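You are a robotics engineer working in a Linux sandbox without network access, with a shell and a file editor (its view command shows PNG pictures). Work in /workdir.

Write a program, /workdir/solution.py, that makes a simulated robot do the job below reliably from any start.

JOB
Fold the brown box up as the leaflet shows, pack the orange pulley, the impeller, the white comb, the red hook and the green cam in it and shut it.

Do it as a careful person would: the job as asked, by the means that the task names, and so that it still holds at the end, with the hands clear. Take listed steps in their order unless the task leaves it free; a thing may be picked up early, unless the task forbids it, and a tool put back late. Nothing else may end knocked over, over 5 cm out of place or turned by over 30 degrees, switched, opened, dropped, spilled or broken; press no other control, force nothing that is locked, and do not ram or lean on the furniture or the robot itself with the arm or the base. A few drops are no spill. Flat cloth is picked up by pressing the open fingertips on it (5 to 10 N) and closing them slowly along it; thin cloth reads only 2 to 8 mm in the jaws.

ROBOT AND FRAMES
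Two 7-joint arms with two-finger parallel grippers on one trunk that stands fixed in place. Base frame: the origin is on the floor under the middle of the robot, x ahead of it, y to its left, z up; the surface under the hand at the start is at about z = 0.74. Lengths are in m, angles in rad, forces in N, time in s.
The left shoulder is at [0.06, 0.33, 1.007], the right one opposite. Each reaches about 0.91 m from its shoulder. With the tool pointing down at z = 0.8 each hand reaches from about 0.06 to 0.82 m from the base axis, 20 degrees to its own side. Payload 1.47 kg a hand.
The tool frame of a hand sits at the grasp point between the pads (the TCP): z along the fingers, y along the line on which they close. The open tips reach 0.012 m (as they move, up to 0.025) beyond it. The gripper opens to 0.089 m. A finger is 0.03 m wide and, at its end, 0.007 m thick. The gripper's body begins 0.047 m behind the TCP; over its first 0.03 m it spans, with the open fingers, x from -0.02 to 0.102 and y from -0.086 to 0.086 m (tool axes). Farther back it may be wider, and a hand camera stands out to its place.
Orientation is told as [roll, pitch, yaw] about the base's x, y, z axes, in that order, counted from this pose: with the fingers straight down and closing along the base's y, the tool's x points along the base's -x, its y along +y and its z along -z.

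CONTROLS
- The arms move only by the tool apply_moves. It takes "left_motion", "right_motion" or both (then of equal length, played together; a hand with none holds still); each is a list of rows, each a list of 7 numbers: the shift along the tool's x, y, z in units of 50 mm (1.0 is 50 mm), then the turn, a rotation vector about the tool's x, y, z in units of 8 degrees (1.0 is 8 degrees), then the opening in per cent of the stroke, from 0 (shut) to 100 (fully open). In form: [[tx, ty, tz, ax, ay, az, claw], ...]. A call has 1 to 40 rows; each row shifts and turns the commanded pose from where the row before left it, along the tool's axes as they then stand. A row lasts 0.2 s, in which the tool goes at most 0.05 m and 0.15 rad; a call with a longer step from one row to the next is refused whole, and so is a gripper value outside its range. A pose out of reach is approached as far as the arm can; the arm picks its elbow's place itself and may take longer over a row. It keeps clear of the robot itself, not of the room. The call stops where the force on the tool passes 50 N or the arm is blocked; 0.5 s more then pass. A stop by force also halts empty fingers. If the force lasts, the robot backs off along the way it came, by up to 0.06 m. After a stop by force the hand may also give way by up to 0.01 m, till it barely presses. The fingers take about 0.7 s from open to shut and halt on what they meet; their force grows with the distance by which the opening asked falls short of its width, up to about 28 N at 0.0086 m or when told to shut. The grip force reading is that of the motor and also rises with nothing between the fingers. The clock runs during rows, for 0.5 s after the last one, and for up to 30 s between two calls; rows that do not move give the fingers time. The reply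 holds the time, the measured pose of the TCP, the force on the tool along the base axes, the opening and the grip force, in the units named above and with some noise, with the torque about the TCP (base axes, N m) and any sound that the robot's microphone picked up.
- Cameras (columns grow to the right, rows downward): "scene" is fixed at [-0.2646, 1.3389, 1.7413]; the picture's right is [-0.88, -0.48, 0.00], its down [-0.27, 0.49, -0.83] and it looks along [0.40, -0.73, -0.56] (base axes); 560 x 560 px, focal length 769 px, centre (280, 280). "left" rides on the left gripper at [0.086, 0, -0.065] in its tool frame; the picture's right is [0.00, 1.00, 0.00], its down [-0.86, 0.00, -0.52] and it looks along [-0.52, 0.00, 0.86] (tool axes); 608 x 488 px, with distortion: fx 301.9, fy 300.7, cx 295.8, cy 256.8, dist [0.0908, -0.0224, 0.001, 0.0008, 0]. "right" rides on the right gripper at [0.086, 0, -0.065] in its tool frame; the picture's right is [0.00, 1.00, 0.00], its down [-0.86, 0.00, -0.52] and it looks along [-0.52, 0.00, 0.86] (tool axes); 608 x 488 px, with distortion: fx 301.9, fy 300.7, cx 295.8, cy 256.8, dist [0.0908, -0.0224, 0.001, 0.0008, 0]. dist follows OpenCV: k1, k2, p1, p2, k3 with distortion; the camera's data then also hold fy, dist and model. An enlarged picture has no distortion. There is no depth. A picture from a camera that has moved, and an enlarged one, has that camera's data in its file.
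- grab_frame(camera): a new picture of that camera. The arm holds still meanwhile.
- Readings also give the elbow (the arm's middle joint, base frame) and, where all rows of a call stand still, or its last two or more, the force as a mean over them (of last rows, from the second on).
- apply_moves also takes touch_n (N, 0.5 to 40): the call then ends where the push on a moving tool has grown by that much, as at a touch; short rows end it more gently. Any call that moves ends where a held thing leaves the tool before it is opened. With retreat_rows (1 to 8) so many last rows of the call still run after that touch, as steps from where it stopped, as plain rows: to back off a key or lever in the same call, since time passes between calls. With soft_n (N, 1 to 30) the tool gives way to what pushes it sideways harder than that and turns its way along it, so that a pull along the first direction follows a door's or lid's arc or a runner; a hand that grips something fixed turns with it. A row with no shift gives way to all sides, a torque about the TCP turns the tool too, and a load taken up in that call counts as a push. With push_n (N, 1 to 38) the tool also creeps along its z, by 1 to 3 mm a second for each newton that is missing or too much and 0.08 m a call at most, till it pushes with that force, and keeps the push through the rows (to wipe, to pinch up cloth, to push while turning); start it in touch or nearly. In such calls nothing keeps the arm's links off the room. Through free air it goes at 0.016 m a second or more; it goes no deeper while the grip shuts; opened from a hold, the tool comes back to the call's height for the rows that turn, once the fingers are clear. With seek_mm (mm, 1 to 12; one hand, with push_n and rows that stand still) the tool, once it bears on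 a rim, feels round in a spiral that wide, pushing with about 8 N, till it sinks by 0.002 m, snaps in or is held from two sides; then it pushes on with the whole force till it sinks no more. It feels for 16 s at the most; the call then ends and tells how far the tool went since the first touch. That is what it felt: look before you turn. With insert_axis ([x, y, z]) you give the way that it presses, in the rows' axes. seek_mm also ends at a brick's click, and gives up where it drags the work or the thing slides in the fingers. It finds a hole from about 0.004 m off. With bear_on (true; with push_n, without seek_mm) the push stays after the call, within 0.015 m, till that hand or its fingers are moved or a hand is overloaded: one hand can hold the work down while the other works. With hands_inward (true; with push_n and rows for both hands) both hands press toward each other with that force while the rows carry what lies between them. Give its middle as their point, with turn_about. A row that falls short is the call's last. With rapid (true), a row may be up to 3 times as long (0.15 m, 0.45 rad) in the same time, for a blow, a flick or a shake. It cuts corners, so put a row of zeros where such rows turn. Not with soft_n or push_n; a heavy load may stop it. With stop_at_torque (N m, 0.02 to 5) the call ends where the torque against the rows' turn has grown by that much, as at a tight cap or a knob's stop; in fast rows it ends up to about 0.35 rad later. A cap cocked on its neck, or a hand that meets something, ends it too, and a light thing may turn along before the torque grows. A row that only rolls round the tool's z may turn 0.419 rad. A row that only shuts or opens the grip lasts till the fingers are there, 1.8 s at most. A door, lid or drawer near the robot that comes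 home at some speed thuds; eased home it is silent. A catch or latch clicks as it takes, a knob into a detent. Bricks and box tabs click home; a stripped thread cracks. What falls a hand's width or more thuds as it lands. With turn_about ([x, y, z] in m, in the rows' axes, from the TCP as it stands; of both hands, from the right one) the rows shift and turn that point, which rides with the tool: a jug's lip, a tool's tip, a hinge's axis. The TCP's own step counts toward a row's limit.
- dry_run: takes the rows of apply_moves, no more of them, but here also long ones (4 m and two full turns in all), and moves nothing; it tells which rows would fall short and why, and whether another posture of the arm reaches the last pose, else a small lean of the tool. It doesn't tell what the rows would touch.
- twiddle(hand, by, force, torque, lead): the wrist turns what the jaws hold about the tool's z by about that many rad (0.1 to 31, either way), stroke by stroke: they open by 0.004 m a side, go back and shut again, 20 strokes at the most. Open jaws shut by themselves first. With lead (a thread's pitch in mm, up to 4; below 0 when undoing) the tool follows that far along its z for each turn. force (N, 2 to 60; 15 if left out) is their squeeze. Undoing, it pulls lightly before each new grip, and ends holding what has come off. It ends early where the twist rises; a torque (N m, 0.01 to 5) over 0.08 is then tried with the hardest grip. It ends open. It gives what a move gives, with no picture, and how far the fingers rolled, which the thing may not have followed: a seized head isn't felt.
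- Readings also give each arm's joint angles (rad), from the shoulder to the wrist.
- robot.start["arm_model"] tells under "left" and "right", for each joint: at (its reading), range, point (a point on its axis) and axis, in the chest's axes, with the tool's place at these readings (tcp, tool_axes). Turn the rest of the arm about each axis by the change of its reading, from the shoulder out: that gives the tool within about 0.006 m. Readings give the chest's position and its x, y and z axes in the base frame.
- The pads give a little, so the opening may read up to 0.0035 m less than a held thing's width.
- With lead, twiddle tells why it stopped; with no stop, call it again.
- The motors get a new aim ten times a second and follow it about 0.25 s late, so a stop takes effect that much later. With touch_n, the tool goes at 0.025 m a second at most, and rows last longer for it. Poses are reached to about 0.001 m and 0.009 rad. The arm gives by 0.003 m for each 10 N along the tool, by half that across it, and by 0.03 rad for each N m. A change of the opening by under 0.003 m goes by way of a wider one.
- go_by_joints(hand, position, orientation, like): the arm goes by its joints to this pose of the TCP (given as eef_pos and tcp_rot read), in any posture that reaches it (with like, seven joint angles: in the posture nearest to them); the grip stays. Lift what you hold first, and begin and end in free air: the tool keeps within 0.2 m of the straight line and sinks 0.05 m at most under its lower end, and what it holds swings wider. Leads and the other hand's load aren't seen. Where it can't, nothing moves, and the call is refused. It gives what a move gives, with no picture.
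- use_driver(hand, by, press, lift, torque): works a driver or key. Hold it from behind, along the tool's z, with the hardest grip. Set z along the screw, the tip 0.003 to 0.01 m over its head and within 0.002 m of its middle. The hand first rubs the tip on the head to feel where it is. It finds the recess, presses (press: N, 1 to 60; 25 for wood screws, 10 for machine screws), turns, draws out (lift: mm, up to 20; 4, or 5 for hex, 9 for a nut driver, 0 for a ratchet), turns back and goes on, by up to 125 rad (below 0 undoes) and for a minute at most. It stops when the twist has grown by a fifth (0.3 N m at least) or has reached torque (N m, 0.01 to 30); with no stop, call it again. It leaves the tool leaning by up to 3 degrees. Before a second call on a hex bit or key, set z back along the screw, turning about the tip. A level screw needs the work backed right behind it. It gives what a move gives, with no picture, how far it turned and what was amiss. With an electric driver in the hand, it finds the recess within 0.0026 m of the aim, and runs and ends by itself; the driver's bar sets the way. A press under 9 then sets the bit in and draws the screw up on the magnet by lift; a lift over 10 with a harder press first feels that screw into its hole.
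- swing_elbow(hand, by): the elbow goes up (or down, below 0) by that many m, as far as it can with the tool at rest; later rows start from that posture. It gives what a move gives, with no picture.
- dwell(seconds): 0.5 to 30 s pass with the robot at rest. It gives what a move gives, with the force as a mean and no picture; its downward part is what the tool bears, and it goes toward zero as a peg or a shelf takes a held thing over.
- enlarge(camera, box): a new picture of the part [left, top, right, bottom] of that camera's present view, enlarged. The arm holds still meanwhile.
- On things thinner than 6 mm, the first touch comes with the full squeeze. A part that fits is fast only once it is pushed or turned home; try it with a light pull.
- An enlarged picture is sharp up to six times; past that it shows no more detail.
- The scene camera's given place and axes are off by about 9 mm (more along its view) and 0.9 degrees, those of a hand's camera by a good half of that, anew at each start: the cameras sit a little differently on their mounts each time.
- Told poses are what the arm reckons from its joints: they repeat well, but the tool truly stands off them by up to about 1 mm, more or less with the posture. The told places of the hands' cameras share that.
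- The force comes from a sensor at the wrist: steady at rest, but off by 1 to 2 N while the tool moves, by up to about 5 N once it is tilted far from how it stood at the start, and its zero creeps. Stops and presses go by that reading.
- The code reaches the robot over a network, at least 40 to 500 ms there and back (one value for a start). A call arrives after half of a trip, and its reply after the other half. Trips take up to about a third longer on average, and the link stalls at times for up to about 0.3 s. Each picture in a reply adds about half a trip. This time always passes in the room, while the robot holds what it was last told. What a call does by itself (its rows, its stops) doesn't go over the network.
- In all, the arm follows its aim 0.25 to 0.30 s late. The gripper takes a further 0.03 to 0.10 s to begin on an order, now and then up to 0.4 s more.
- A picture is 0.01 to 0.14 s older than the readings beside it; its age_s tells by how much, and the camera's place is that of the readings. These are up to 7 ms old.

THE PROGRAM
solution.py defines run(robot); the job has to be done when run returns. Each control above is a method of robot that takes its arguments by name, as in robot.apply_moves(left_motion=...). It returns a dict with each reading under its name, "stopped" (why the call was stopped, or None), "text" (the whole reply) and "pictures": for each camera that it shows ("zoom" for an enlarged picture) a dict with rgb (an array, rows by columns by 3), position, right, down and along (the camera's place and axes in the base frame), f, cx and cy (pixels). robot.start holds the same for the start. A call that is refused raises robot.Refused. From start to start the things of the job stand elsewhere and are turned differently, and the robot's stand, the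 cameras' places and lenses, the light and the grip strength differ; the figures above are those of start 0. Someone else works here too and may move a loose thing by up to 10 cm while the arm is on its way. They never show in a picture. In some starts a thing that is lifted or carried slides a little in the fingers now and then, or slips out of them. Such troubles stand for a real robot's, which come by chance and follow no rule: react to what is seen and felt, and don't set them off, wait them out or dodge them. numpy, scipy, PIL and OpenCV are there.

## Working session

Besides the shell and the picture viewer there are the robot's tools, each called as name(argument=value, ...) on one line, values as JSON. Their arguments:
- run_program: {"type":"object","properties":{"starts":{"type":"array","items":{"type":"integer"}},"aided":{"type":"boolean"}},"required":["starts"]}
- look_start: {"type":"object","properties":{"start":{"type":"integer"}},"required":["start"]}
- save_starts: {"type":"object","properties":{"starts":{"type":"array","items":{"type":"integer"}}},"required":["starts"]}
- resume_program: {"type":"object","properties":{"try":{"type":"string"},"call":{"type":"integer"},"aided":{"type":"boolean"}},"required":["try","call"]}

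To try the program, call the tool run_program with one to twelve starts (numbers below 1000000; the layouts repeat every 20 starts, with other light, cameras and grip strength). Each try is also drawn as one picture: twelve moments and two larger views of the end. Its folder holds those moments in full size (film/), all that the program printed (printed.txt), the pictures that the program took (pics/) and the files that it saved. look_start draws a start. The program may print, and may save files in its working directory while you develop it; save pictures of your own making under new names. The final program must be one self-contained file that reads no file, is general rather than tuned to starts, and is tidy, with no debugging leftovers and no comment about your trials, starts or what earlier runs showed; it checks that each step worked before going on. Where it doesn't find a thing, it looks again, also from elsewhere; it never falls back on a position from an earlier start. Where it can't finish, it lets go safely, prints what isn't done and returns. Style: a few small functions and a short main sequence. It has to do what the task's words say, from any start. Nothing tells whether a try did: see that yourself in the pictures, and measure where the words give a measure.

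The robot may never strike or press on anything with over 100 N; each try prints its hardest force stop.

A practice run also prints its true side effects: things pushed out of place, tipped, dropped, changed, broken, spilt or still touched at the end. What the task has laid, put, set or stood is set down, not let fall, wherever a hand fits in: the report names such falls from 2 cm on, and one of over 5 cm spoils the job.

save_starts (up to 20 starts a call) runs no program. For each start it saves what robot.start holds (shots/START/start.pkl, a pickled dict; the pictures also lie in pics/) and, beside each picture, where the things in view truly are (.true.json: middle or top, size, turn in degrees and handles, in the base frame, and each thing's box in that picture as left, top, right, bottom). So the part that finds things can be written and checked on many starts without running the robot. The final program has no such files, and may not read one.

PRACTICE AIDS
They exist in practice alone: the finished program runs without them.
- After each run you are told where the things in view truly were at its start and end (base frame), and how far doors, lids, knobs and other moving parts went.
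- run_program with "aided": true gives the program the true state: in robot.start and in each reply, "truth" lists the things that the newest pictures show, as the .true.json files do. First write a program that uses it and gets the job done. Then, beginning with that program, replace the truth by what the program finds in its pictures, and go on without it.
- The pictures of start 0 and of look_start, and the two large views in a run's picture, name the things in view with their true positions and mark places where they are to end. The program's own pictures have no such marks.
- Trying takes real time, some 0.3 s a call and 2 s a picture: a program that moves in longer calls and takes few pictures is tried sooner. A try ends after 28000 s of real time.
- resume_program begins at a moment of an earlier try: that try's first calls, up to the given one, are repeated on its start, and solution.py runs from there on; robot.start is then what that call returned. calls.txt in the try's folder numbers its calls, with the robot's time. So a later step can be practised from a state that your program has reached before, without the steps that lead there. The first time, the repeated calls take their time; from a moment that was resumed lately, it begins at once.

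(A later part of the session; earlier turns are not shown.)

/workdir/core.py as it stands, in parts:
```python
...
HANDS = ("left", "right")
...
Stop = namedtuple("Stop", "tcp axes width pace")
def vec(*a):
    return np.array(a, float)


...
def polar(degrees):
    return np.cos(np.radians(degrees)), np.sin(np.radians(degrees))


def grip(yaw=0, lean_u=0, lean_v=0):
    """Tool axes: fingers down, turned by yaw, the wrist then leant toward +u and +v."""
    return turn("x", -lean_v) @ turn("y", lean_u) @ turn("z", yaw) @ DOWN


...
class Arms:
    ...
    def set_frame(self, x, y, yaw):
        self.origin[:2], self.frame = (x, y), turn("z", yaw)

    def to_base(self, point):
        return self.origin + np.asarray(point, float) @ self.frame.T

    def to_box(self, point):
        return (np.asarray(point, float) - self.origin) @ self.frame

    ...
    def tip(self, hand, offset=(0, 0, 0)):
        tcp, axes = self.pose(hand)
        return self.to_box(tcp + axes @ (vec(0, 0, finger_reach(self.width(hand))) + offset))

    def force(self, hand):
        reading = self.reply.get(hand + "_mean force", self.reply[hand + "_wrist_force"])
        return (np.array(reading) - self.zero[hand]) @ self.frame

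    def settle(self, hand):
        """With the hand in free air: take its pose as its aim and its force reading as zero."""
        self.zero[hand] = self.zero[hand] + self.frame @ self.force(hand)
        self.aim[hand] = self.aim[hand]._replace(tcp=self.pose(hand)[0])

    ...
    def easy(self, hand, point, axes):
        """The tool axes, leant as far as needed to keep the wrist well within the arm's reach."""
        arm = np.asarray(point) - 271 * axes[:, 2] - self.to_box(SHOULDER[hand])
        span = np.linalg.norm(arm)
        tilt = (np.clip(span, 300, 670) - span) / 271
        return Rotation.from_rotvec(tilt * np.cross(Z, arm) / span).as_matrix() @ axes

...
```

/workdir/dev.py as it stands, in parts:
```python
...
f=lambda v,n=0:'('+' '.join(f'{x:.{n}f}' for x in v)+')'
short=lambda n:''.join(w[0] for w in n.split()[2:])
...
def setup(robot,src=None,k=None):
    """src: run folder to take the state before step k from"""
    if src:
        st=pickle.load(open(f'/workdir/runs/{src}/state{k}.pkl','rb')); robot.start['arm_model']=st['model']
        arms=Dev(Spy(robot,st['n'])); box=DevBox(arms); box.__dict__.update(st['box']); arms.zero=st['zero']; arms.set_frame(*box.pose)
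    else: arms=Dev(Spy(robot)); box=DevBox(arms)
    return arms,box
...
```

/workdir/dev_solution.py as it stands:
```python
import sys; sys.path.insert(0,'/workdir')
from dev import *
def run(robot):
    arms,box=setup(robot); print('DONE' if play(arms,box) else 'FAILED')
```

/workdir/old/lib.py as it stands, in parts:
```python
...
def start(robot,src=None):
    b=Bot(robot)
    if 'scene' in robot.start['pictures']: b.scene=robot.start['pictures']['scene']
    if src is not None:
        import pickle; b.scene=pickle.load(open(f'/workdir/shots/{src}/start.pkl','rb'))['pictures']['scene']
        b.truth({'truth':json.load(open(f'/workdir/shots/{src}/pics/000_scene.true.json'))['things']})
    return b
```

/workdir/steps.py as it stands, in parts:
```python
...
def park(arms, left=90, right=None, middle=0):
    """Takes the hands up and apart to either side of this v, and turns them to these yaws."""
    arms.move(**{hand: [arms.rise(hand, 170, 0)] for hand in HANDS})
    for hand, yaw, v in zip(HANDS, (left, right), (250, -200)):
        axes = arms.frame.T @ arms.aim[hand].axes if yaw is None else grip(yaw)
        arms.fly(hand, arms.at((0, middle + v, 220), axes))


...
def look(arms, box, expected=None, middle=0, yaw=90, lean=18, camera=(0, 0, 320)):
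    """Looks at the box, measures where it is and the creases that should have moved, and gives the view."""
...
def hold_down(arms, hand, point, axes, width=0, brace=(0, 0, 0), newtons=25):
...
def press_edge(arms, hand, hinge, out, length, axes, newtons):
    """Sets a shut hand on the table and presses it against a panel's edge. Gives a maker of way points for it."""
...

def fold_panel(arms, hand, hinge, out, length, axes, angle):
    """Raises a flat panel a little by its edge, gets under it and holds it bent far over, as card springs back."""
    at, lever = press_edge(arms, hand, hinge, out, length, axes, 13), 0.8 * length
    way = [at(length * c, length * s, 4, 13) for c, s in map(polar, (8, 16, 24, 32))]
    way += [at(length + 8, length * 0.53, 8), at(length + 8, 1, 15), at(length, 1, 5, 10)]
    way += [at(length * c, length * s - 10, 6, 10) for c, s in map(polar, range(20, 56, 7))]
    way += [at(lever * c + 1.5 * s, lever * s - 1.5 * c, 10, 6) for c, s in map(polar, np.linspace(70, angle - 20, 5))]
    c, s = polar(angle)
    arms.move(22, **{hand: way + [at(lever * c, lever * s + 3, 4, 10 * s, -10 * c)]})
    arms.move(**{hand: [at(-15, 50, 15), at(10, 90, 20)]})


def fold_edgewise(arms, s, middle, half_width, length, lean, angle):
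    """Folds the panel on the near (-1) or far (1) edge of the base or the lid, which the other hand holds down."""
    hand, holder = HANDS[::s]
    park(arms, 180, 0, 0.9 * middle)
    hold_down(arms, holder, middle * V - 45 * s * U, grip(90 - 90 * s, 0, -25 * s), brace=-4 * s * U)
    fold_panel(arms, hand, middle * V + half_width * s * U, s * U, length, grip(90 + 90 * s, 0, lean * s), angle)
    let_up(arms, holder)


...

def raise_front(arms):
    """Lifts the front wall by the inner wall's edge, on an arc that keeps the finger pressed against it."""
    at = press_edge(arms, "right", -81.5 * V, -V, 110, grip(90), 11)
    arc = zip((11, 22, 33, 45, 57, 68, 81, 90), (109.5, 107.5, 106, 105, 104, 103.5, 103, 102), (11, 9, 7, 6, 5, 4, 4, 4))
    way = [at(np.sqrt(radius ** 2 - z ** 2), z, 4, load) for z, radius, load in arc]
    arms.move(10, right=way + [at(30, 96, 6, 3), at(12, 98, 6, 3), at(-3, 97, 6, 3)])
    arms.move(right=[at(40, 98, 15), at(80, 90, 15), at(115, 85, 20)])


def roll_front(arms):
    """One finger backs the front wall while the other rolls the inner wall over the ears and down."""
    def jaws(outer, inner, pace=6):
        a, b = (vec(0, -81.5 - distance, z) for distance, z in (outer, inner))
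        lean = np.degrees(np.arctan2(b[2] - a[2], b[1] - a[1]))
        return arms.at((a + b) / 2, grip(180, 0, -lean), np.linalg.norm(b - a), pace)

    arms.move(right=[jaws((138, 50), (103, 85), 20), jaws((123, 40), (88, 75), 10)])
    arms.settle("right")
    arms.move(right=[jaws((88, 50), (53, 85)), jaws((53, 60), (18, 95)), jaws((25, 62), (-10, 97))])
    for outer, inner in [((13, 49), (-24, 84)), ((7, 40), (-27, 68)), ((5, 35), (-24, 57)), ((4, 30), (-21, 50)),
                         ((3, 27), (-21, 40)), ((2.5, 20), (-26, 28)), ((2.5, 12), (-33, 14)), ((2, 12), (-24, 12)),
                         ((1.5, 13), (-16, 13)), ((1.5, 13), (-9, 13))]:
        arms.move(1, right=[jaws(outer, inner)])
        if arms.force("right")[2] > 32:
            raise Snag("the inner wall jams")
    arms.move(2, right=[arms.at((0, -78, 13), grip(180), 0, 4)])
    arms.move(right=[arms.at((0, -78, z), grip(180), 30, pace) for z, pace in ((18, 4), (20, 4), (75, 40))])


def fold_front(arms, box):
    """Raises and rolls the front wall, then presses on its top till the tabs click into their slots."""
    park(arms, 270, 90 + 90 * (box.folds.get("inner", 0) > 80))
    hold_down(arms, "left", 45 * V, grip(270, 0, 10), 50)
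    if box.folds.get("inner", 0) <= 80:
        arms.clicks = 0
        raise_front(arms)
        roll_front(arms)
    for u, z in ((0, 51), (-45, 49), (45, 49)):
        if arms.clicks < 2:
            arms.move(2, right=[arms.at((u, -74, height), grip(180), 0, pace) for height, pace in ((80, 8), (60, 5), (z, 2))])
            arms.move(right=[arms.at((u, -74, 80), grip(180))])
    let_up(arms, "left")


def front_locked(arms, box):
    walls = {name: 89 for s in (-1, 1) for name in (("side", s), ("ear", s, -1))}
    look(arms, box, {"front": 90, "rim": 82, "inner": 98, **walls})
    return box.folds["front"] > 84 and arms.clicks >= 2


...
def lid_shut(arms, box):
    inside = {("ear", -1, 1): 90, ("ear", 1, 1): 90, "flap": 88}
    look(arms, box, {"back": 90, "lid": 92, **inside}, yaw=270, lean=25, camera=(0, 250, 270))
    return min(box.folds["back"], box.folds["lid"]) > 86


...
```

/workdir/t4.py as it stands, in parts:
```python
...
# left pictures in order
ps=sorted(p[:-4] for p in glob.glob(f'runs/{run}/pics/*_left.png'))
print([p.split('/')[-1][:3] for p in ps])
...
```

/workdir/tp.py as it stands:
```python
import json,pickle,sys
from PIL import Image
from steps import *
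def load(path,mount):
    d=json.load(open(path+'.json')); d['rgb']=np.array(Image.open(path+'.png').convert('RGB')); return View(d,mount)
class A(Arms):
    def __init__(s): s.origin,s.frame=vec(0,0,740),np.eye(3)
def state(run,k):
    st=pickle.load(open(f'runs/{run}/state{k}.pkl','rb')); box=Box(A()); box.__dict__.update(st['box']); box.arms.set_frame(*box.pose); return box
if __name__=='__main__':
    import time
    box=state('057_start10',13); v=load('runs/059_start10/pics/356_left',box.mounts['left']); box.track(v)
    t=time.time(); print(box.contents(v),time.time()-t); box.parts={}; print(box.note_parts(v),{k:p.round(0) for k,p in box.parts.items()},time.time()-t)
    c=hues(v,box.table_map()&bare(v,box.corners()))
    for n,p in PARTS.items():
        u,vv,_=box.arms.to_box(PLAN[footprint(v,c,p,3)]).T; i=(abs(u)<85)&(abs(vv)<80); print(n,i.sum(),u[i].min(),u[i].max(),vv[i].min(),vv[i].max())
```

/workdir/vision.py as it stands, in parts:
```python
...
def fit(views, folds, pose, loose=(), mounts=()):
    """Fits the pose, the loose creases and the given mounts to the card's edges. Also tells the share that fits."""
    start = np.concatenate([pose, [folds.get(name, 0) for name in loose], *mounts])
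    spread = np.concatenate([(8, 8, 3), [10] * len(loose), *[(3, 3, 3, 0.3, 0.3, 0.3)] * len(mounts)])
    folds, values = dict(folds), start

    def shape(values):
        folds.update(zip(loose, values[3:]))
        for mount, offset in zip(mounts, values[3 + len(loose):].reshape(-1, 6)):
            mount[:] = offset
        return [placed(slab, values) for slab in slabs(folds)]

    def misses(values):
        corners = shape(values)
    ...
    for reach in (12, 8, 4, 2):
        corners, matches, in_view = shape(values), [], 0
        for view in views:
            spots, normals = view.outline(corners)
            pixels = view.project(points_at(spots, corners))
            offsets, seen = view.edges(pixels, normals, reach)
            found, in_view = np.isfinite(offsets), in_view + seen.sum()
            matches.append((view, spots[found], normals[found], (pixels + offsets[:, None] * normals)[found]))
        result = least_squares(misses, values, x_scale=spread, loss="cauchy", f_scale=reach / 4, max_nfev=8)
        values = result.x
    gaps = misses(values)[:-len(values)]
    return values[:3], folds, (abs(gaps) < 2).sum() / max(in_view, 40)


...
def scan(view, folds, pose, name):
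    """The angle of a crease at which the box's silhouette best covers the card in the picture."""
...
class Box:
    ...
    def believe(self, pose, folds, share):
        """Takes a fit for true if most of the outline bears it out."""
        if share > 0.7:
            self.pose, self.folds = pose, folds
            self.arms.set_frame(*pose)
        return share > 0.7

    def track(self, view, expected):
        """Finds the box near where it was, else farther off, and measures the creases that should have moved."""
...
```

View /workdir/pics/a.png

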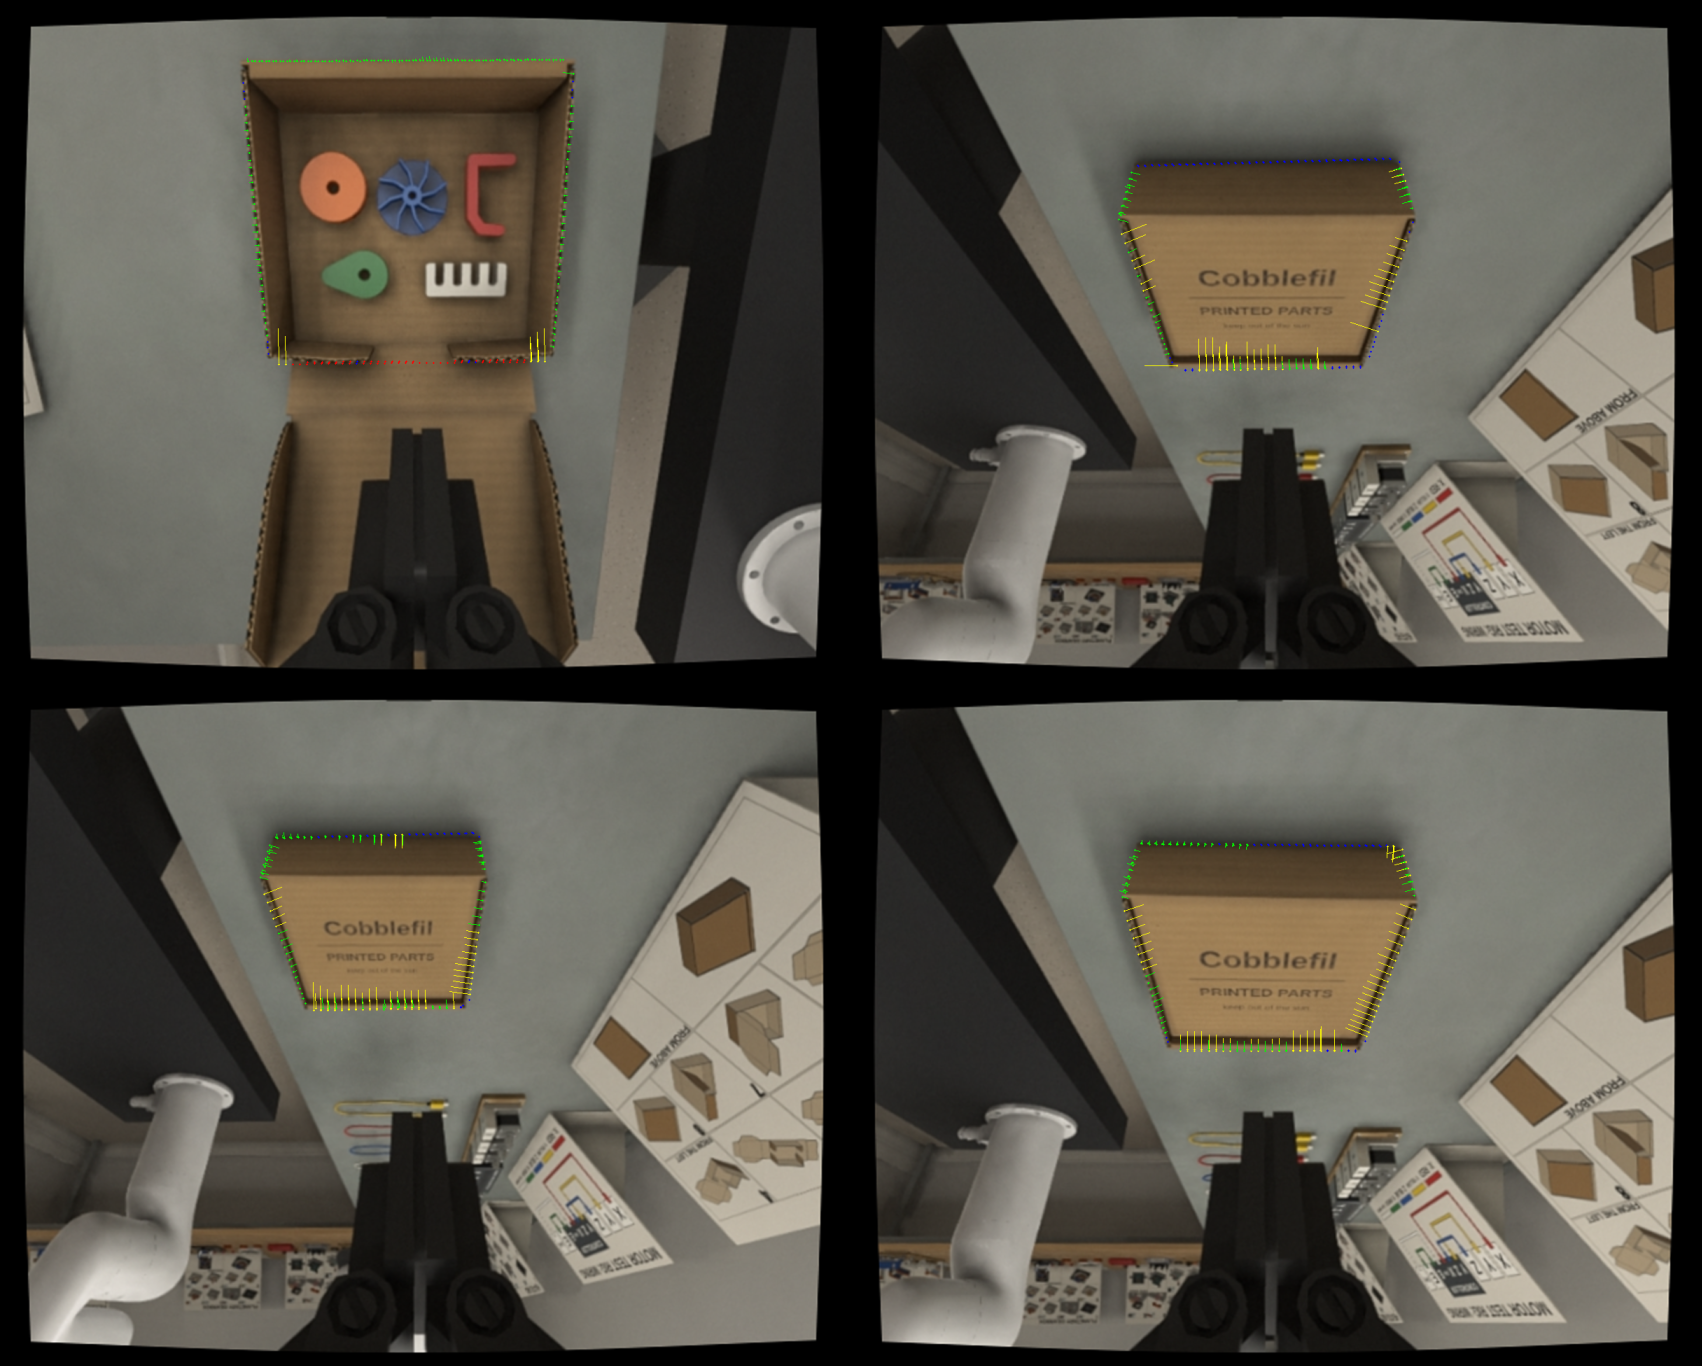

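```bash
cd /workdir && cp steps.py old/steps7.py && cp vision.py old/vision7.py && cp core.py old/core7.py && python3 - <<'EOF'
s=open('steps.py').read()
a=s.index('def fold_panel('); b=s.index('def fold_edgewise(')
s=s[:a]+'''def lift_edge(arms, hand, hinge, out, length, axes, newtons, angle):
    """Bends a flat panel up by friction on its edge and lets go, so that the finger then meets it well below."""
    at = press_edge(arms, hand, hinge, out, length, axes, newtons)
    way = [at(length * c, length * s, 4, newtons) for c, s in map(polar, range(8, angle + 1, 8))]
    arms.move(**{hand: way + [at(length + 8, length * polar(angle)[1], 8), at(length + 8, 1, 15)]})
    return at


def fold_panel(arms, hand, hinge, out, length, axes, angle):
    """Gets under a flat panel and holds it bent far over, as card springs back."""
    at, lever = lift_edge(arms, hand, hinge, out, length, axes, 13, 32), 0.8 * length
    way = [at(length, 1, 5, 10)] + [at(length * c, length * s - 10, 6, 10) for c, s in map(polar, range(20, 56, 7))]
    way += [at(lever * c + 1.5 * s, lever * s - 1.5 * c, 10, 6) for c, s in map(polar, np.linspace(70, angle - 20, 5))]
    c, s = polar(angle)
    arms.move(22, **{hand: way + [at(lever * c, lever * s + 3, 4, 10 * s, -10 * c)]})
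    arms.move(**{hand: [at(-15, 50, 15), at(10, 90, 20)]})


'''+s[b:]
a=s.index('def raise_front('); b=s.index('def roll_front(')
s=s[:a]+'''def raise_front(arms):
    """Lifts the inner wall's edge off the table, then pushes it up and over so that the front wall rises."""
    at = lift_edge(arms, "right", -136 * V, -V, 55.5, grip(90), 11, 48)
    arc = [(53, 2), (48, 20), (41, 34), (33, 45), (23, 56), (8, 68), (-8, 78), (-25, 85), (-43, 88), (-61, 86)]
    arms.move(10, right=[at(distance, z, 6, 3) for distance, z in arc])
    arms.move(right=[at(-15, 88, 15), at(25, 80, 15), at(60, 80, 20)])


'''+s[b:]
s=s.replace('''    arms.move(right=[jaws((138, 50), (103, 85), 20), jaws((123, 40), (88, 75), 10)])
    arms.settle("right")
    arms.move(right=[jaws((88, 50), (53, 85)), jaws((53, 60), (18, 95)), jaws((25, 62), (-10, 97))])''','''    arms.move(right=[jaws((138, 45), (103, 80), 20), jaws((123, 37), (88, 72), 10)])
    arms.settle("right")
    arms.move(right=[jaws((88, 43), (53, 78)), jaws((53, 53), (18, 88)), jaws((25, 56), (-10, 91))])''')
open('steps.py','w').write(s)
EOF
cat > solution.py <<'EOF'
import sys; sys.path.insert(0,'/workdir')
from dev import *
def front(robot):
    arms,box=setup(robot,'066_start16',5); arms.joints=False
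    def ang():
        arms.robot.grab_frame(camera='right'); T=dict(arms.robot.truth); return ' '.join(short(n)+'%.1f'%T[n]['now'] for n in ('brown box front wall','brown box wall top','brown box inner wall',"brown box left front ear") if n in T)
    park(arms, 270, 90)
    hold_down(arms, "left", 45 * V, grip(270, 0, 10), 50)
    mv=arms.move
    def move(*a,**k):
        mv(*a,**k); t=arms.tip('right',(-15,0,0)); print(f(t,1),f(arms.force('right'),1),ang())
    arms.move=move
    raise_front(arms); roll_front(arms)
def drag(robot):
    arms,box=setup(robot,'066_start0',1); goal=vec(459,180,0)
    spots = {"left": (vec(55, 122, 0), grip(180, 0, 15)), "right": (-165 * V, grip(180, 0, -15))}
    park(arms, 180, 180)
    ways, holds = {hand: [] for hand in HANDS}, {}
    for hand, (spot, axes) in spots.items():
        hold_down(arms, hand, spot, arms.easy(hand, spot, axes), newtons=10)
        holds[hand] = arms.to_box(arms.aim[hand].tcp), arms.frame.T @ arms.aim[hand].axes
    for pose in np.linspace(box.pose, goal - (0, 0, 0.2 * box.pose[2]), 7)[1:]:
        arms.set_frame(*pose)
        arms.move(**{hand:[Stop(arms.to_base(tcp), arms.frame @ axes, 0, 10)] for hand, (tcp, axes) in holds.items()})
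        arms.robot.grab_frame(camera='left'); T=arms.robot.truth
        b=T.get('brown box')
        if b: arms.set_frame(*(1000*np.array(b['centre'][:2])),b['yaw'])
        print(pose,b and (b['centre'],b['yaw']),*[f(arms.tip(h),1)+f(arms.force(h)) for h in HANDS])
def run(robot):
    (front if robot.start['t']>200 else drag)(robot)
EOF
```

```text
(no output)
```

resume_program(try="066_start16", call=98, aided=true)

```text
start 16: the program ran to its end; ended at 367 s after 45 calls; force stops 0; side effects: order box is still touched; picture: runs/068_start16/film.png
truly, at the start (base frame, m): brown box middle [0.469, 0.123, 0.741], turned 17.0 degrees; orange pulley middle [0.507, -0.147, 0.748], turned -121.0 degrees; brown box inside top [0.468, 0.124, 0.743], turned 17.0 degrees; impeller middle [0.589, -0.108, 0.748], turned -148.0 degrees; white comb middle [0.763, -0.142, 0.748], turned -146.0 degrees; red hook middle [0.693, -0.047, 0.748], turned 158.0 degrees; green cam middle [0.727, 0.042, 0.748], turned 86.0 degrees; yellow plug middle [0.584, -0.274, 0.745], turned -90.0 degrees; red plug middle [0.584, -0.341, 0.745], turned -90.0 degrees; yellow plug middle [0.584, -0.226, 0.745], turned -90.0 degrees; red plug middle [0.584, -0.389, 0.745], turned -90.0 degrees; yellow lead middle [0.474, -0.25, 0.743]; red lead middle [0.475, -0.365, 0.743]; brown box back wall middle [0.437, 0.226, 0.741], turned to -0.0 degrees (shut 90.0, open 0.0); brown box left back ear middle [0.329, 0.192, 0.741], turned to 0.0 degrees (shut 90.0, open 0.0); brown box lid middle [0.406, 0.324, 0.741], turned to -0.0 degrees (shut 90.0, open 0.0)
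truly, at the end (base frame, m): brown box middle [0.502, 0.174, 0.741], turned 0.0 degrees; orange pulley middle [0.507, -0.147, 0.748], turned -121.0 degrees; brown box inside top [0.502, 0.176, 0.743], turned 0.0 degrees; green cam middle [0.727, 0.042, 0.748], turned 86.0 degrees; brown box wall top middle [0.502, 0.096, 0.795], turned to 78.0 degrees (shut 90.0, open 0.0); brown box left back ear middle [0.444, 0.254, 0.768], turned to 86.4 degrees (shut 90.0, open 0.0); brown box back wall middle [0.502, 0.283, 0.742], turned to 0.3 degrees (shut 90.0, open 0.0); brown box right back ear middle [0.559, 0.255, 0.768], turned to 86.0 degrees (shut 90.0, open 0.0); brown box inner wall middle [0.502, 0.1, 0.77], turned to 101.1 degrees (shut 90.0, open 0.0); brown box front wall middle [0.502, 0.093, 0.768], turned to 89.6 degrees (shut 90.0, open 0.0); brown box right front ear middle [0.559, 0.096, 0.768], turned to 89.6 degrees (shut 90.0, open 0.0); brown box left front ear middle [0.444, 0.096, 0.768], turned to 89.6 degrees (shut 90.0, open 0.0); brown box left side middle [0.415, 0.174, 0.768], turned to 89.1 degrees (shut 90.0, open 0.0); brown box right side middle [0.589, 0.174, 0.768], turned to 89.3 degrees (shut 90.0, open 0.0); brown box lid middle [0.502, 0.386, 0.742], turned to -0.3 degrees (shut 90.0, open 0.0); brown box left lid wing middle [0.399, 0.389, 0.742], turned to 0.1 degrees (shut 90.0, open 0.0)
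truly, parts that move: brown box back wall turns from 90 (shut) to 0 (open) degrees: -0 at the start, -0 to 0.3 on the way, 0.3 at the end; brown box left back ear turns from 90 (shut) to 0 (open) degrees: 0 at the start, 0 to 86.4 on the way, 86.4 at the end; brown box lid turns from 90 (shut) to 0 (open) degrees: -0 at the start, -0.3 to -0 on the way, -0.3 at the end; brown box right back ear turns from 90 (shut) to 0 (open) degrees: 86.1 at the start, 86 to 86.1 on the way, 86 at the end; brown box right side turns from 90 (shut) to 0 (open) degrees: 84.3 at the start, 82.6 to 90 on the way, 89.3 at the end; brown box left side turns from 90 (shut) to 0 (open) degrees: 82.3 at the start, 81.9 to 90 on the way, 89.1 at the end; brown box inner wall turns from 90 (shut) to 0 (open) degrees: 0.1 at the start, 0.1 to 108.7 on the way, 101.1 at the end; brown box wall top turns from 90 (shut) to 0 (open) degrees: -0.1 at the start, -0.1 to 98.1 on the way, 78 at the end
(-0.7 -198.3 6.2) (0.0 0.2 0.0) fw0.1 wt-0.1 iw0.1 lfe86.0
(-0.4 -191.1 -0.2) (1.7 -8.8 0.4) fw-0.0 wt-0.1 iw0.1 lfe86.0
(-0.2 -199.8 0.9) (0.0 0.0 -0.2) fw0.1 wt10.2 iw3.4 lfe86.0
(-0.8 -73.2 88.6) (-0.4 -1.3 1.6) fw80.1 wt25.9 iw11.5 lfe87.7
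(0.1 -197.2 80.7) (-0.1 0.2 -0.2) fw42.2 wt14.7 iw5.5 lfe86.0
(-15.1 -187.0 55.7) (0.3 -0.5 1.9) fw42.2 wt14.7 iw5.4 lfe86.0
(-14.4 -90.0 73.8) (-0.1 -1.2 0.1) fw85.6 wt19.3 iw7.8 lfe88.7
(-14.8 -76.9 67.6) (0.8 -1.5 1.3) fw90.8 wt26.2 iw11.2 lfe93.0
(-14.5 -70.5 58.2) (0.1 0.6 5.6) fw91.0 wt41.9 iw16.2 lfe95.6
(-14.4 -70.1 52.0) (0.3 1.7 7.2) fw88.1 wt59.1 iw18.0 lfe94.4
(-14.2 -71.0 45.5) (0.8 1.5 7.2) fw83.9 wt77.2 iw20.8 lfe88.9
(-14.3 -71.2 41.5) (-1.2 -0.5 9.8) fw84.9 wt89.2 iw24.7 lfe89.3
(-15.0 -67.5 28.3) (-0.4 2.8 4.0) fw90.5 wt98.1 iw38.7 lfe90.0
(-15.0 -65.6 13.8) (-1.0 3.0 0.1) fw90.4 wt97.8 iw50.0 lfe89.9
(-15.5 -68.9 12.2) (-0.2 5.3 -1.1) fw90.0 wt97.3 iw60.7 lfe89.6
(-15.6 -70.7 12.8) (0.1 7.2 -2.1) fw88.8 wt90.5 iw71.9 lfe89.5
(-15.8 -76.3 13.9) (-1.5 5.2 -0.4) fw89.6 wt70.1 iw105.0 lfe89.6
(-15.6 -77.8 13.9) (-1.7 3.3 1.8) fw89.9 wt71.5 iw108.7 lfe89.6
(-14.5 -78.7 75.5) (0.0 0.8 -2.0) fw89.6 wt77.9 iw101.1 lfe89.6
```

resume_program(try="066_start0", call=13, aided=true)

```text
start 0: the program ran to its end; ended at 51 s after 19 calls; force stops 0; side effects: order box inner is still touched; order box back is still touched; picture: runs/069_start0/film.png
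truly, at the start (base frame, m): brown box middle [0.451, 0.135, 0.741], turned 33.0 degrees; orange pulley middle [0.684, -0.104, 0.748], turned -110.0 degrees; brown box inside top [0.45, 0.136, 0.743], turned 33.0 degrees; impeller middle [0.348, -0.099, 0.748], turned -176.0 degrees; white comb middle [0.577, -0.171, 0.748], turned 38.0 degrees; red hook middle [0.481, -0.138, 0.748], turned -45.0 degrees; green cam middle [0.654, -0.028, 0.748], turned -107.0 degrees; yellow plug middle [0.534, -0.276, 0.745], turned -90.0 degrees; yellow plug middle [0.534, -0.324, 0.745], turned -90.0 degrees; brown box front wall middle [0.51, 0.045, 0.741], turned to -0.0 degrees (shut 90.0, open 0.0); brown box left side middle [0.356, 0.073, 0.741], turned to -0.0 degrees (shut 90.0, open 0.0); yellow lead middle [0.424, -0.3, 0.743]; brown box wall top middle [0.527, 0.02, 0.741], turned to -0.0 degrees (shut 90.0, open 0.0); brown box back wall middle [0.391, 0.225, 0.741], turned to -0.0 degrees (shut 90.0, open 0.0); brown box right side middle [0.545, 0.197, 0.741], turned to -0.0 degrees (shut 90.0, open 0.0); brown box left front ear middle [0.416, -0.017, 0.741], turned to -0.0 degrees (shut 90.0, open 0.0)
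truly, at the end (base frame, m): brown box middle [0.462, 0.173, 0.741], turned 3.0 degrees; brown box inside top [0.462, 0.174, 0.743], turned 3.0 degrees; impeller middle [0.348, -0.099, 0.748], turned -176.0 degrees; white comb middle [0.577, -0.171, 0.748], turned 38.0 degrees; brown box inner wall middle [0.472, 0.005, 0.741], turned to 0.2 degrees (shut 90.0, open 0.0); brown box wall top middle [0.47, 0.035, 0.741], turned to -0.1 degrees (shut 90.0, open 0.0); brown box right back ear middle [0.568, 0.287, 0.742], turned to 0.2 degrees (shut 90.0, open 0.0); brown box front wall middle [0.468, 0.065, 0.742], turned to -0.0 degrees (shut 90.0, open 0.0); brown box back wall middle [0.456, 0.281, 0.741], turned to -0.0 degrees (shut 90.0, open 0.0); brown box right lid wing middle [0.552, 0.393, 0.742], turned to 0.4 degrees (shut 90.0, open 0.0); brown box left front ear middle [0.355, 0.059, 0.742], turned to 0.0 degrees (shut 90.0, open 0.0); brown box lid middle [0.45, 0.384, 0.741], turned to 0.0 degrees (shut 90.0, open 0.0); brown box right side middle [0.575, 0.179, 0.742], turned to 0.2 degrees (shut 90.0, open 0.0); brown box right front ear middle [0.581, 0.072, 0.742], turned to 0.0 degrees (shut 90.0, open 0.0); brown box left side middle [0.349, 0.166, 0.742], turned to 0.0 degrees (shut 90.0, open 0.0); brown box left back ear middle [0.343, 0.273, 0.742], turned to 0.1 degrees (shut 90.0, open 0.0)
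truly, parts that move: brown box front wall turns from 90 (shut) to 0 (open) degrees: -0 at the start, -0 to -0 on the way, -0 at the end; brown box left side turns from 90 (shut) to 0 (open) degrees: -0 at the start, -0 to -0 on the way, 0 at the end; brown box wall top turns from 90 (shut) to 0 (open) degrees: -0 at the start, -0.2 to -0 on the way, -0.1 at the end; brown box back wall turns from 90 (shut) to 0 (open) degrees: -0 at the start, -0 to -0 on the way, -0 at the end; brown box right side turns from 90 (shut) to 0 (open) degrees: -0 at the start, -0 to 0.2 on the way, 0.2 at the end; brown box left front ear turns from 90 (shut) to 0 (open) degrees: -0 at the start, -0 to -0 on the way, 0 at the end; brown box inner wall turns from 90 (shut) to 0 (open) degrees: -0 at the start, -0 to 0.2 on the way, 0.2 at the end; brown box right front ear turns from 90 (shut) to 0 (open) degrees: -0 at the start, -0 to -0 on the way, 0 at the end
[452.8 142.2  26.6] ([0.453, 0.141, 0.742], 29.0) (59.0 120.4 3.3)(-4 0 8) (-4.5 -165.1 3.6)(3 -1 7)
[454.1 149.8  20. ] ([0.455, 0.147, 0.742], 24.0) (62.8 121.1 3.4)(-4 -1 9) (-9.7 -163.2 3.5)(3 -1 6)
[455.3 157.3  13.3] ([0.456, 0.153, 0.742], 19.0) (67.1 121.6 3.4)(-4 1 10) (-13.8 -161.4 3.5)(3 -2 6)
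[456.5 164.9   6.7] ([0.458, 0.159, 0.741], 14.0) (69.4 121.1 3.4)(-4 0 9) (-19.3 -158.7 3.4)(3 -1 6)
[457.8 172.4   0. ] ([0.46, 0.166, 0.741], 9.0) (71.4 120.2 3.4)(-5 1 10) (-24.8 -157.4 3.6)(3 -2 8)
[459.  180.   -6.7] ([0.462, 0.173, 0.741], 3.0) (71.8 120.5 3.3)(-4 1 10) (-27.9 -155.9 3.5)(4 -1 7)
```

```bash
cd /workdir && cat > t6.py <<'EOF'
from tp import *
import vision,glob,re
src=open('vision.py').read()
def variant(tol):
    g={}; exec(src.replace('abs(gaps) < 2','abs(gaps) < %g'%tol),g); return g['fit']
fits=[variant(t) for t in (2,3)]
for run in ('066_start0','066_start6','066_start9','066_start19'):
    n=len(set(re.findall(r'FIT #(\d+)',open(f'runs/{run}/log.txt').read().split('STEP 12')[1])))
    for pic in sorted(glob.glob(f'runs/{run}/pics/*_left.png'))[-n:]:
        box=state(run,12); v=load(pic[:-4],box.mounts['left']); box.folds.update(rim=82,inner=98)
        folds={**box.folds,"back":90,"lid":92,"flap": 88}
        p=fit([v],folds,box.pose)[0]
        print(pic[5:],p.round(0),'scan',scan(v,folds,p,'lid'),[(round(r[1]['lid']),round(r[2],2)) for r in [f([v],folds,p,['lid']) for f in fits]],'open',[round(f([v],box.folds,box.pose)[2],2) for f in fits],'ajar80',[round(f([v],{**folds,'lid':80},p)[2],2) for f in fits])
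EOF
python3 t6.py; grep -h "FIT" runs/066*/log.txt | awk '{print $3}' | sort -n | uniq -c | tr '\n' ' '
```

```text
066_start0/pics/454_left.png [454.  58.   0.] scan 90 [(92, np.float64(0.8)), (92, np.float64(1.0))] open [np.float64(0.5), np.float64(0.57)] ajar80 [np.float64(0.5), np.float64(0.68)]
066_start0/pics/456_left.png [453.  58.  -0.] scan 90 [(92, np.float64(0.86)), (92, np.float64(1.0))] open [np.float64(0.45), np.float64(0.52)] ajar80 [np.float64(0.6), np.float64(0.71)]
066_start0/pics/459_left.png [454.  58.   0.] scan 90 [(92, np.float64(0.78)), (92, np.float64(0.99))] open [np.float64(0.69), np.float64(0.8)] ajar80 [np.float64(0.61), np.float64(0.66)]
066_start6/pics/409_left.png [406.  51.   2.] scan 90 [(92, np.float64(0.84)), (92, np.float64(1.0))] open [np.float64(0.54), np.float64(0.63)] ajar80 [np.float64(0.38), np.float64(0.45)]
066_start6/pics/411_left.png [406.  50.   2.] scan 90 [(92, np.float64(0.88)), (92, np.float64(0.98))] open [np.float64(0.62), np.float64(0.7)] ajar80 [np.float64(0.57), np.float64(0.65)]
066_start6/pics/429_left.png [406.  50.   1.] scan 90 [(92, np.float64(0.82)), (92, np.float64(1.0))] open [np.float64(0.53), np.float64(0.6)] ajar80 [np.float64(0.43), np.float64(0.62)]
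066_start9/pics/415_left.png [409.  63.  -0.] scan 90 [(92, np.float64(0.95)), (92, np.float64(1.0))] open [np.float64(0.48), np.float64(0.52)] ajar80 [np.float64(0.58), np.float64(0.66)]
066_start9/pics/417_left.png [408.  63.  -0.] scan 90 [(92, np.float64(0.87)), (92, np.float64(0.97))] open [np.float64(0.53), np.float64(0.64)] ajar80 [np.float64(0.59), np.float64(0.67)]
066_start9/pics/435_left.png [409.  66.  -1.] scan 90 [(92, np.float64(0.96)), (92, np.float64(1.0))] open [np.float64(0.57), np.float64(0.61)] ajar80 [np.float64(0.62), np.float64(0.68)]
066_start19/pics/420_left.png [408. 107.   1.] scan 90 [(92, np.float64(0.85)), (92, np.float64(1.0))] open [np.float64(0.4), np.float64(0.51)] ajar80 [np.float64(0.47), np.float64(0.5)]
      1 0.03       1 0.08       1 0.12       1 0.16       2 0.23       2 0.25       1 0.26       1 0.33       2 0.39       1 0.43       1 0.44       1 0.46       4 0.64       3 0.65       1 0.67       2 0.68       3 0.70       1 0.71       2 0.75       1 0.76       1 0.82       1 0.84       1 0.97       3 0.98      25 0.99      74 1.00 
```

```bash
cd /workdir && python3 - <<'EOF'
s=open('vision.py').read()
s=s.replace('''        result = least_squares(misses, values, x_scale=spread, loss="cauchy", f_scale=reach / 4, max_nfev=8)
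        values = result.x
''','''        values = least_squares(misses, values, bounds=(start - leeway, start + leeway), x_scale=spread,
                               loss="cauchy", f_scale=reach / 4, max_nfev=8).x
''')
s=s.replace('''    folds, values = dict(folds), start
''','''    folds, values, leeway = dict(folds), start, np.where(spread == 10, 10, np.inf)
''')
s=s.replace("(abs(gaps) < 2).sum()","(abs(gaps) < 3).sum()").replace("share > 0.7","share > 0.85")
open('vision.py','w').write(s)
EOF
cat > t6.py <<'EOF'
from tp import *
import vision,glob,re,time
class B(Box):
    def believe(s,p,f,sh): print('   ',p.round(0),{k:round(f[k]) for k in ('back','lid','flap')},round(sh,2)); return super().believe(p,f,sh)
for run in ('066_start0','066_start6','066_start9','066_start19'):
    n=len(set(re.findall(r'FIT #(\d+)',open(f'runs/{run}/log.txt').read().split('STEP 12')[1])))
    for pic in sorted(glob.glob(f'runs/{run}/pics/*_left.png'))[-n:]:
        box=state(run,12); box.__class__=B; v=load(pic[:-4],box.mounts['left']); box.folds.update(rim=82,inner=98); t=time.time()
        print(pic[5:],box.track(v,{"back":90,"lid":92,"flap": 88}),round(time.time()-t,1))
EOF
python3 t6.py
```

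```text
    [454.  59.   0.] {'back': 119, 'lid': 90, 'flap': 90} 0.97
066_start0/pics/454_left.png True 0.4
    [453.  58.  -0.] {'back': 92, 'lid': 90, 'flap': 90} 1.0
066_start0/pics/456_left.png True 0.3
    [454.  59.   0.] {'back': 90, 'lid': 90, 'flap': 90} 0.99
066_start0/pics/459_left.png True 0.4
    [406.  51.   2.] {'back': 94, 'lid': 90, 'flap': 90} 0.98
066_start6/pics/409_left.png True 0.4
    [406.  51.   2.] {'back': 94, 'lid': 90, 'flap': 90} 0.98
066_start6/pics/411_left.png True 0.4
    [406.  50.   1.] {'back': 116, 'lid': 90, 'flap': 90} 1.0
066_start6/pics/429_left.png True 0.4
    [409.  63.  -0.] {'back': 91, 'lid': 90, 'flap': 90} 1.0
066_start9/pics/415_left.png True 0.3
    [408.  63.  -0.] {'back': 120, 'lid': 90, 'flap': 90} 0.98
066_start9/pics/417_left.png True 0.4
    [409.  66.  -1.] {'back': 91, 'lid': 90, 'flap': 90} 1.0
066_start9/pics/435_left.png True 0.4
    [408. 108.   1.] {'back': 93, 'lid': 90, 'flap': 90} 0.99
066_start19/pics/420_left.png True 0.4
```

```bash
cd /workdir && python3 - <<'EOF'
s=open('vision.py').read()
s=s.replace("bounds=(start - leeway, start + leeway)","bounds=(start - 6 * spread, start + 6 * spread)")
s=s.replace("    folds, values, leeway = dict(folds), start, np.where(spread == 10, 10, np.inf)\n","    folds, values = dict(folds), start\n")
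s=s.replace("[10] * len(loose)","[3] * len(loose)")
open('vision.py','w').write(s)
s=open('steps.py').read()
s=s.replace('vec(55, 122, 0)','vec(50, 45, 0)')
s=s.replace('''    park(arms, 270, 90 + 90 * (box.folds.get("inner", 0) > 80))
    hold_down(arms, "left", 45 * V, grip(270, 0, 10), 50)
    if box.folds.get("inner", 0) <= 80:
''','''    rolled = box.folds.get("front", 0) > 84
    park(arms, 270, 180 if rolled else 90)
    hold_down(arms, "left", 45 * V, grip(270, 0, 10), 50)
    if not rolled:
''')
s=s.replace('''    return box.folds["front"] > 84 and arms.clicks >= 2
''','''    if box.folds["front"] > 84:
        box.folds.update(rim=82, inner=98)
        return arms.clicks >= 2
    return False
''')
s=s.replace('''    inside = {("ear", -1, 1): 90, ("ear", 1, 1): 90, "flap": 88}
    look(arms, box, {"back": 90, "lid": 92, **inside}, yaw=270, lean=25, camera=(0, 250, 270))
    return min(box.folds["back"], box.folds["lid"]) > 86
''','''    look(arms, box, {"back": 90, "lid": 92, "flap": 88}, yaw=270, lean=25, camera=(0, 250, 270))
    return box.folds["back"] + box.folds["lid"] > 176
''')
open('steps.py','w').write(s)
EOF
python3 t6.py | grep -v pics; cp dev_solution.py solution.py
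```

```text
    [454.  59.   0.] {'back': 117, 'lid': 90, 'flap': 90} 0.95
    [453.  58.  -0.] {'back': 92, 'lid': 90, 'flap': 90} 1.0
    [454.  59.   0.] {'back': 90, 'lid': 90, 'flap': 90} 0.99
    [406.  51.   2.] {'back': 94, 'lid': 90, 'flap': 90} 0.98
    [406.  51.   2.] {'back': 95, 'lid': 90, 'flap': 90} 0.98
    [406.  50.   1.] {'back': 115, 'lid': 90, 'flap': 90} 1.0
    [409.  63.  -0.] {'back': 92, 'lid': 90, 'flap': 90} 1.0
    [408.  63.  -0.] {'back': 128, 'lid': 90, 'flap': 90} 0.97
    [409.  66.  -1.] {'back': 91, 'lid': 90, 'flap': 90} 1.0
    [408. 108.   1.] {'back': 93, 'lid': 90, 'flap': 90} 1.0
```

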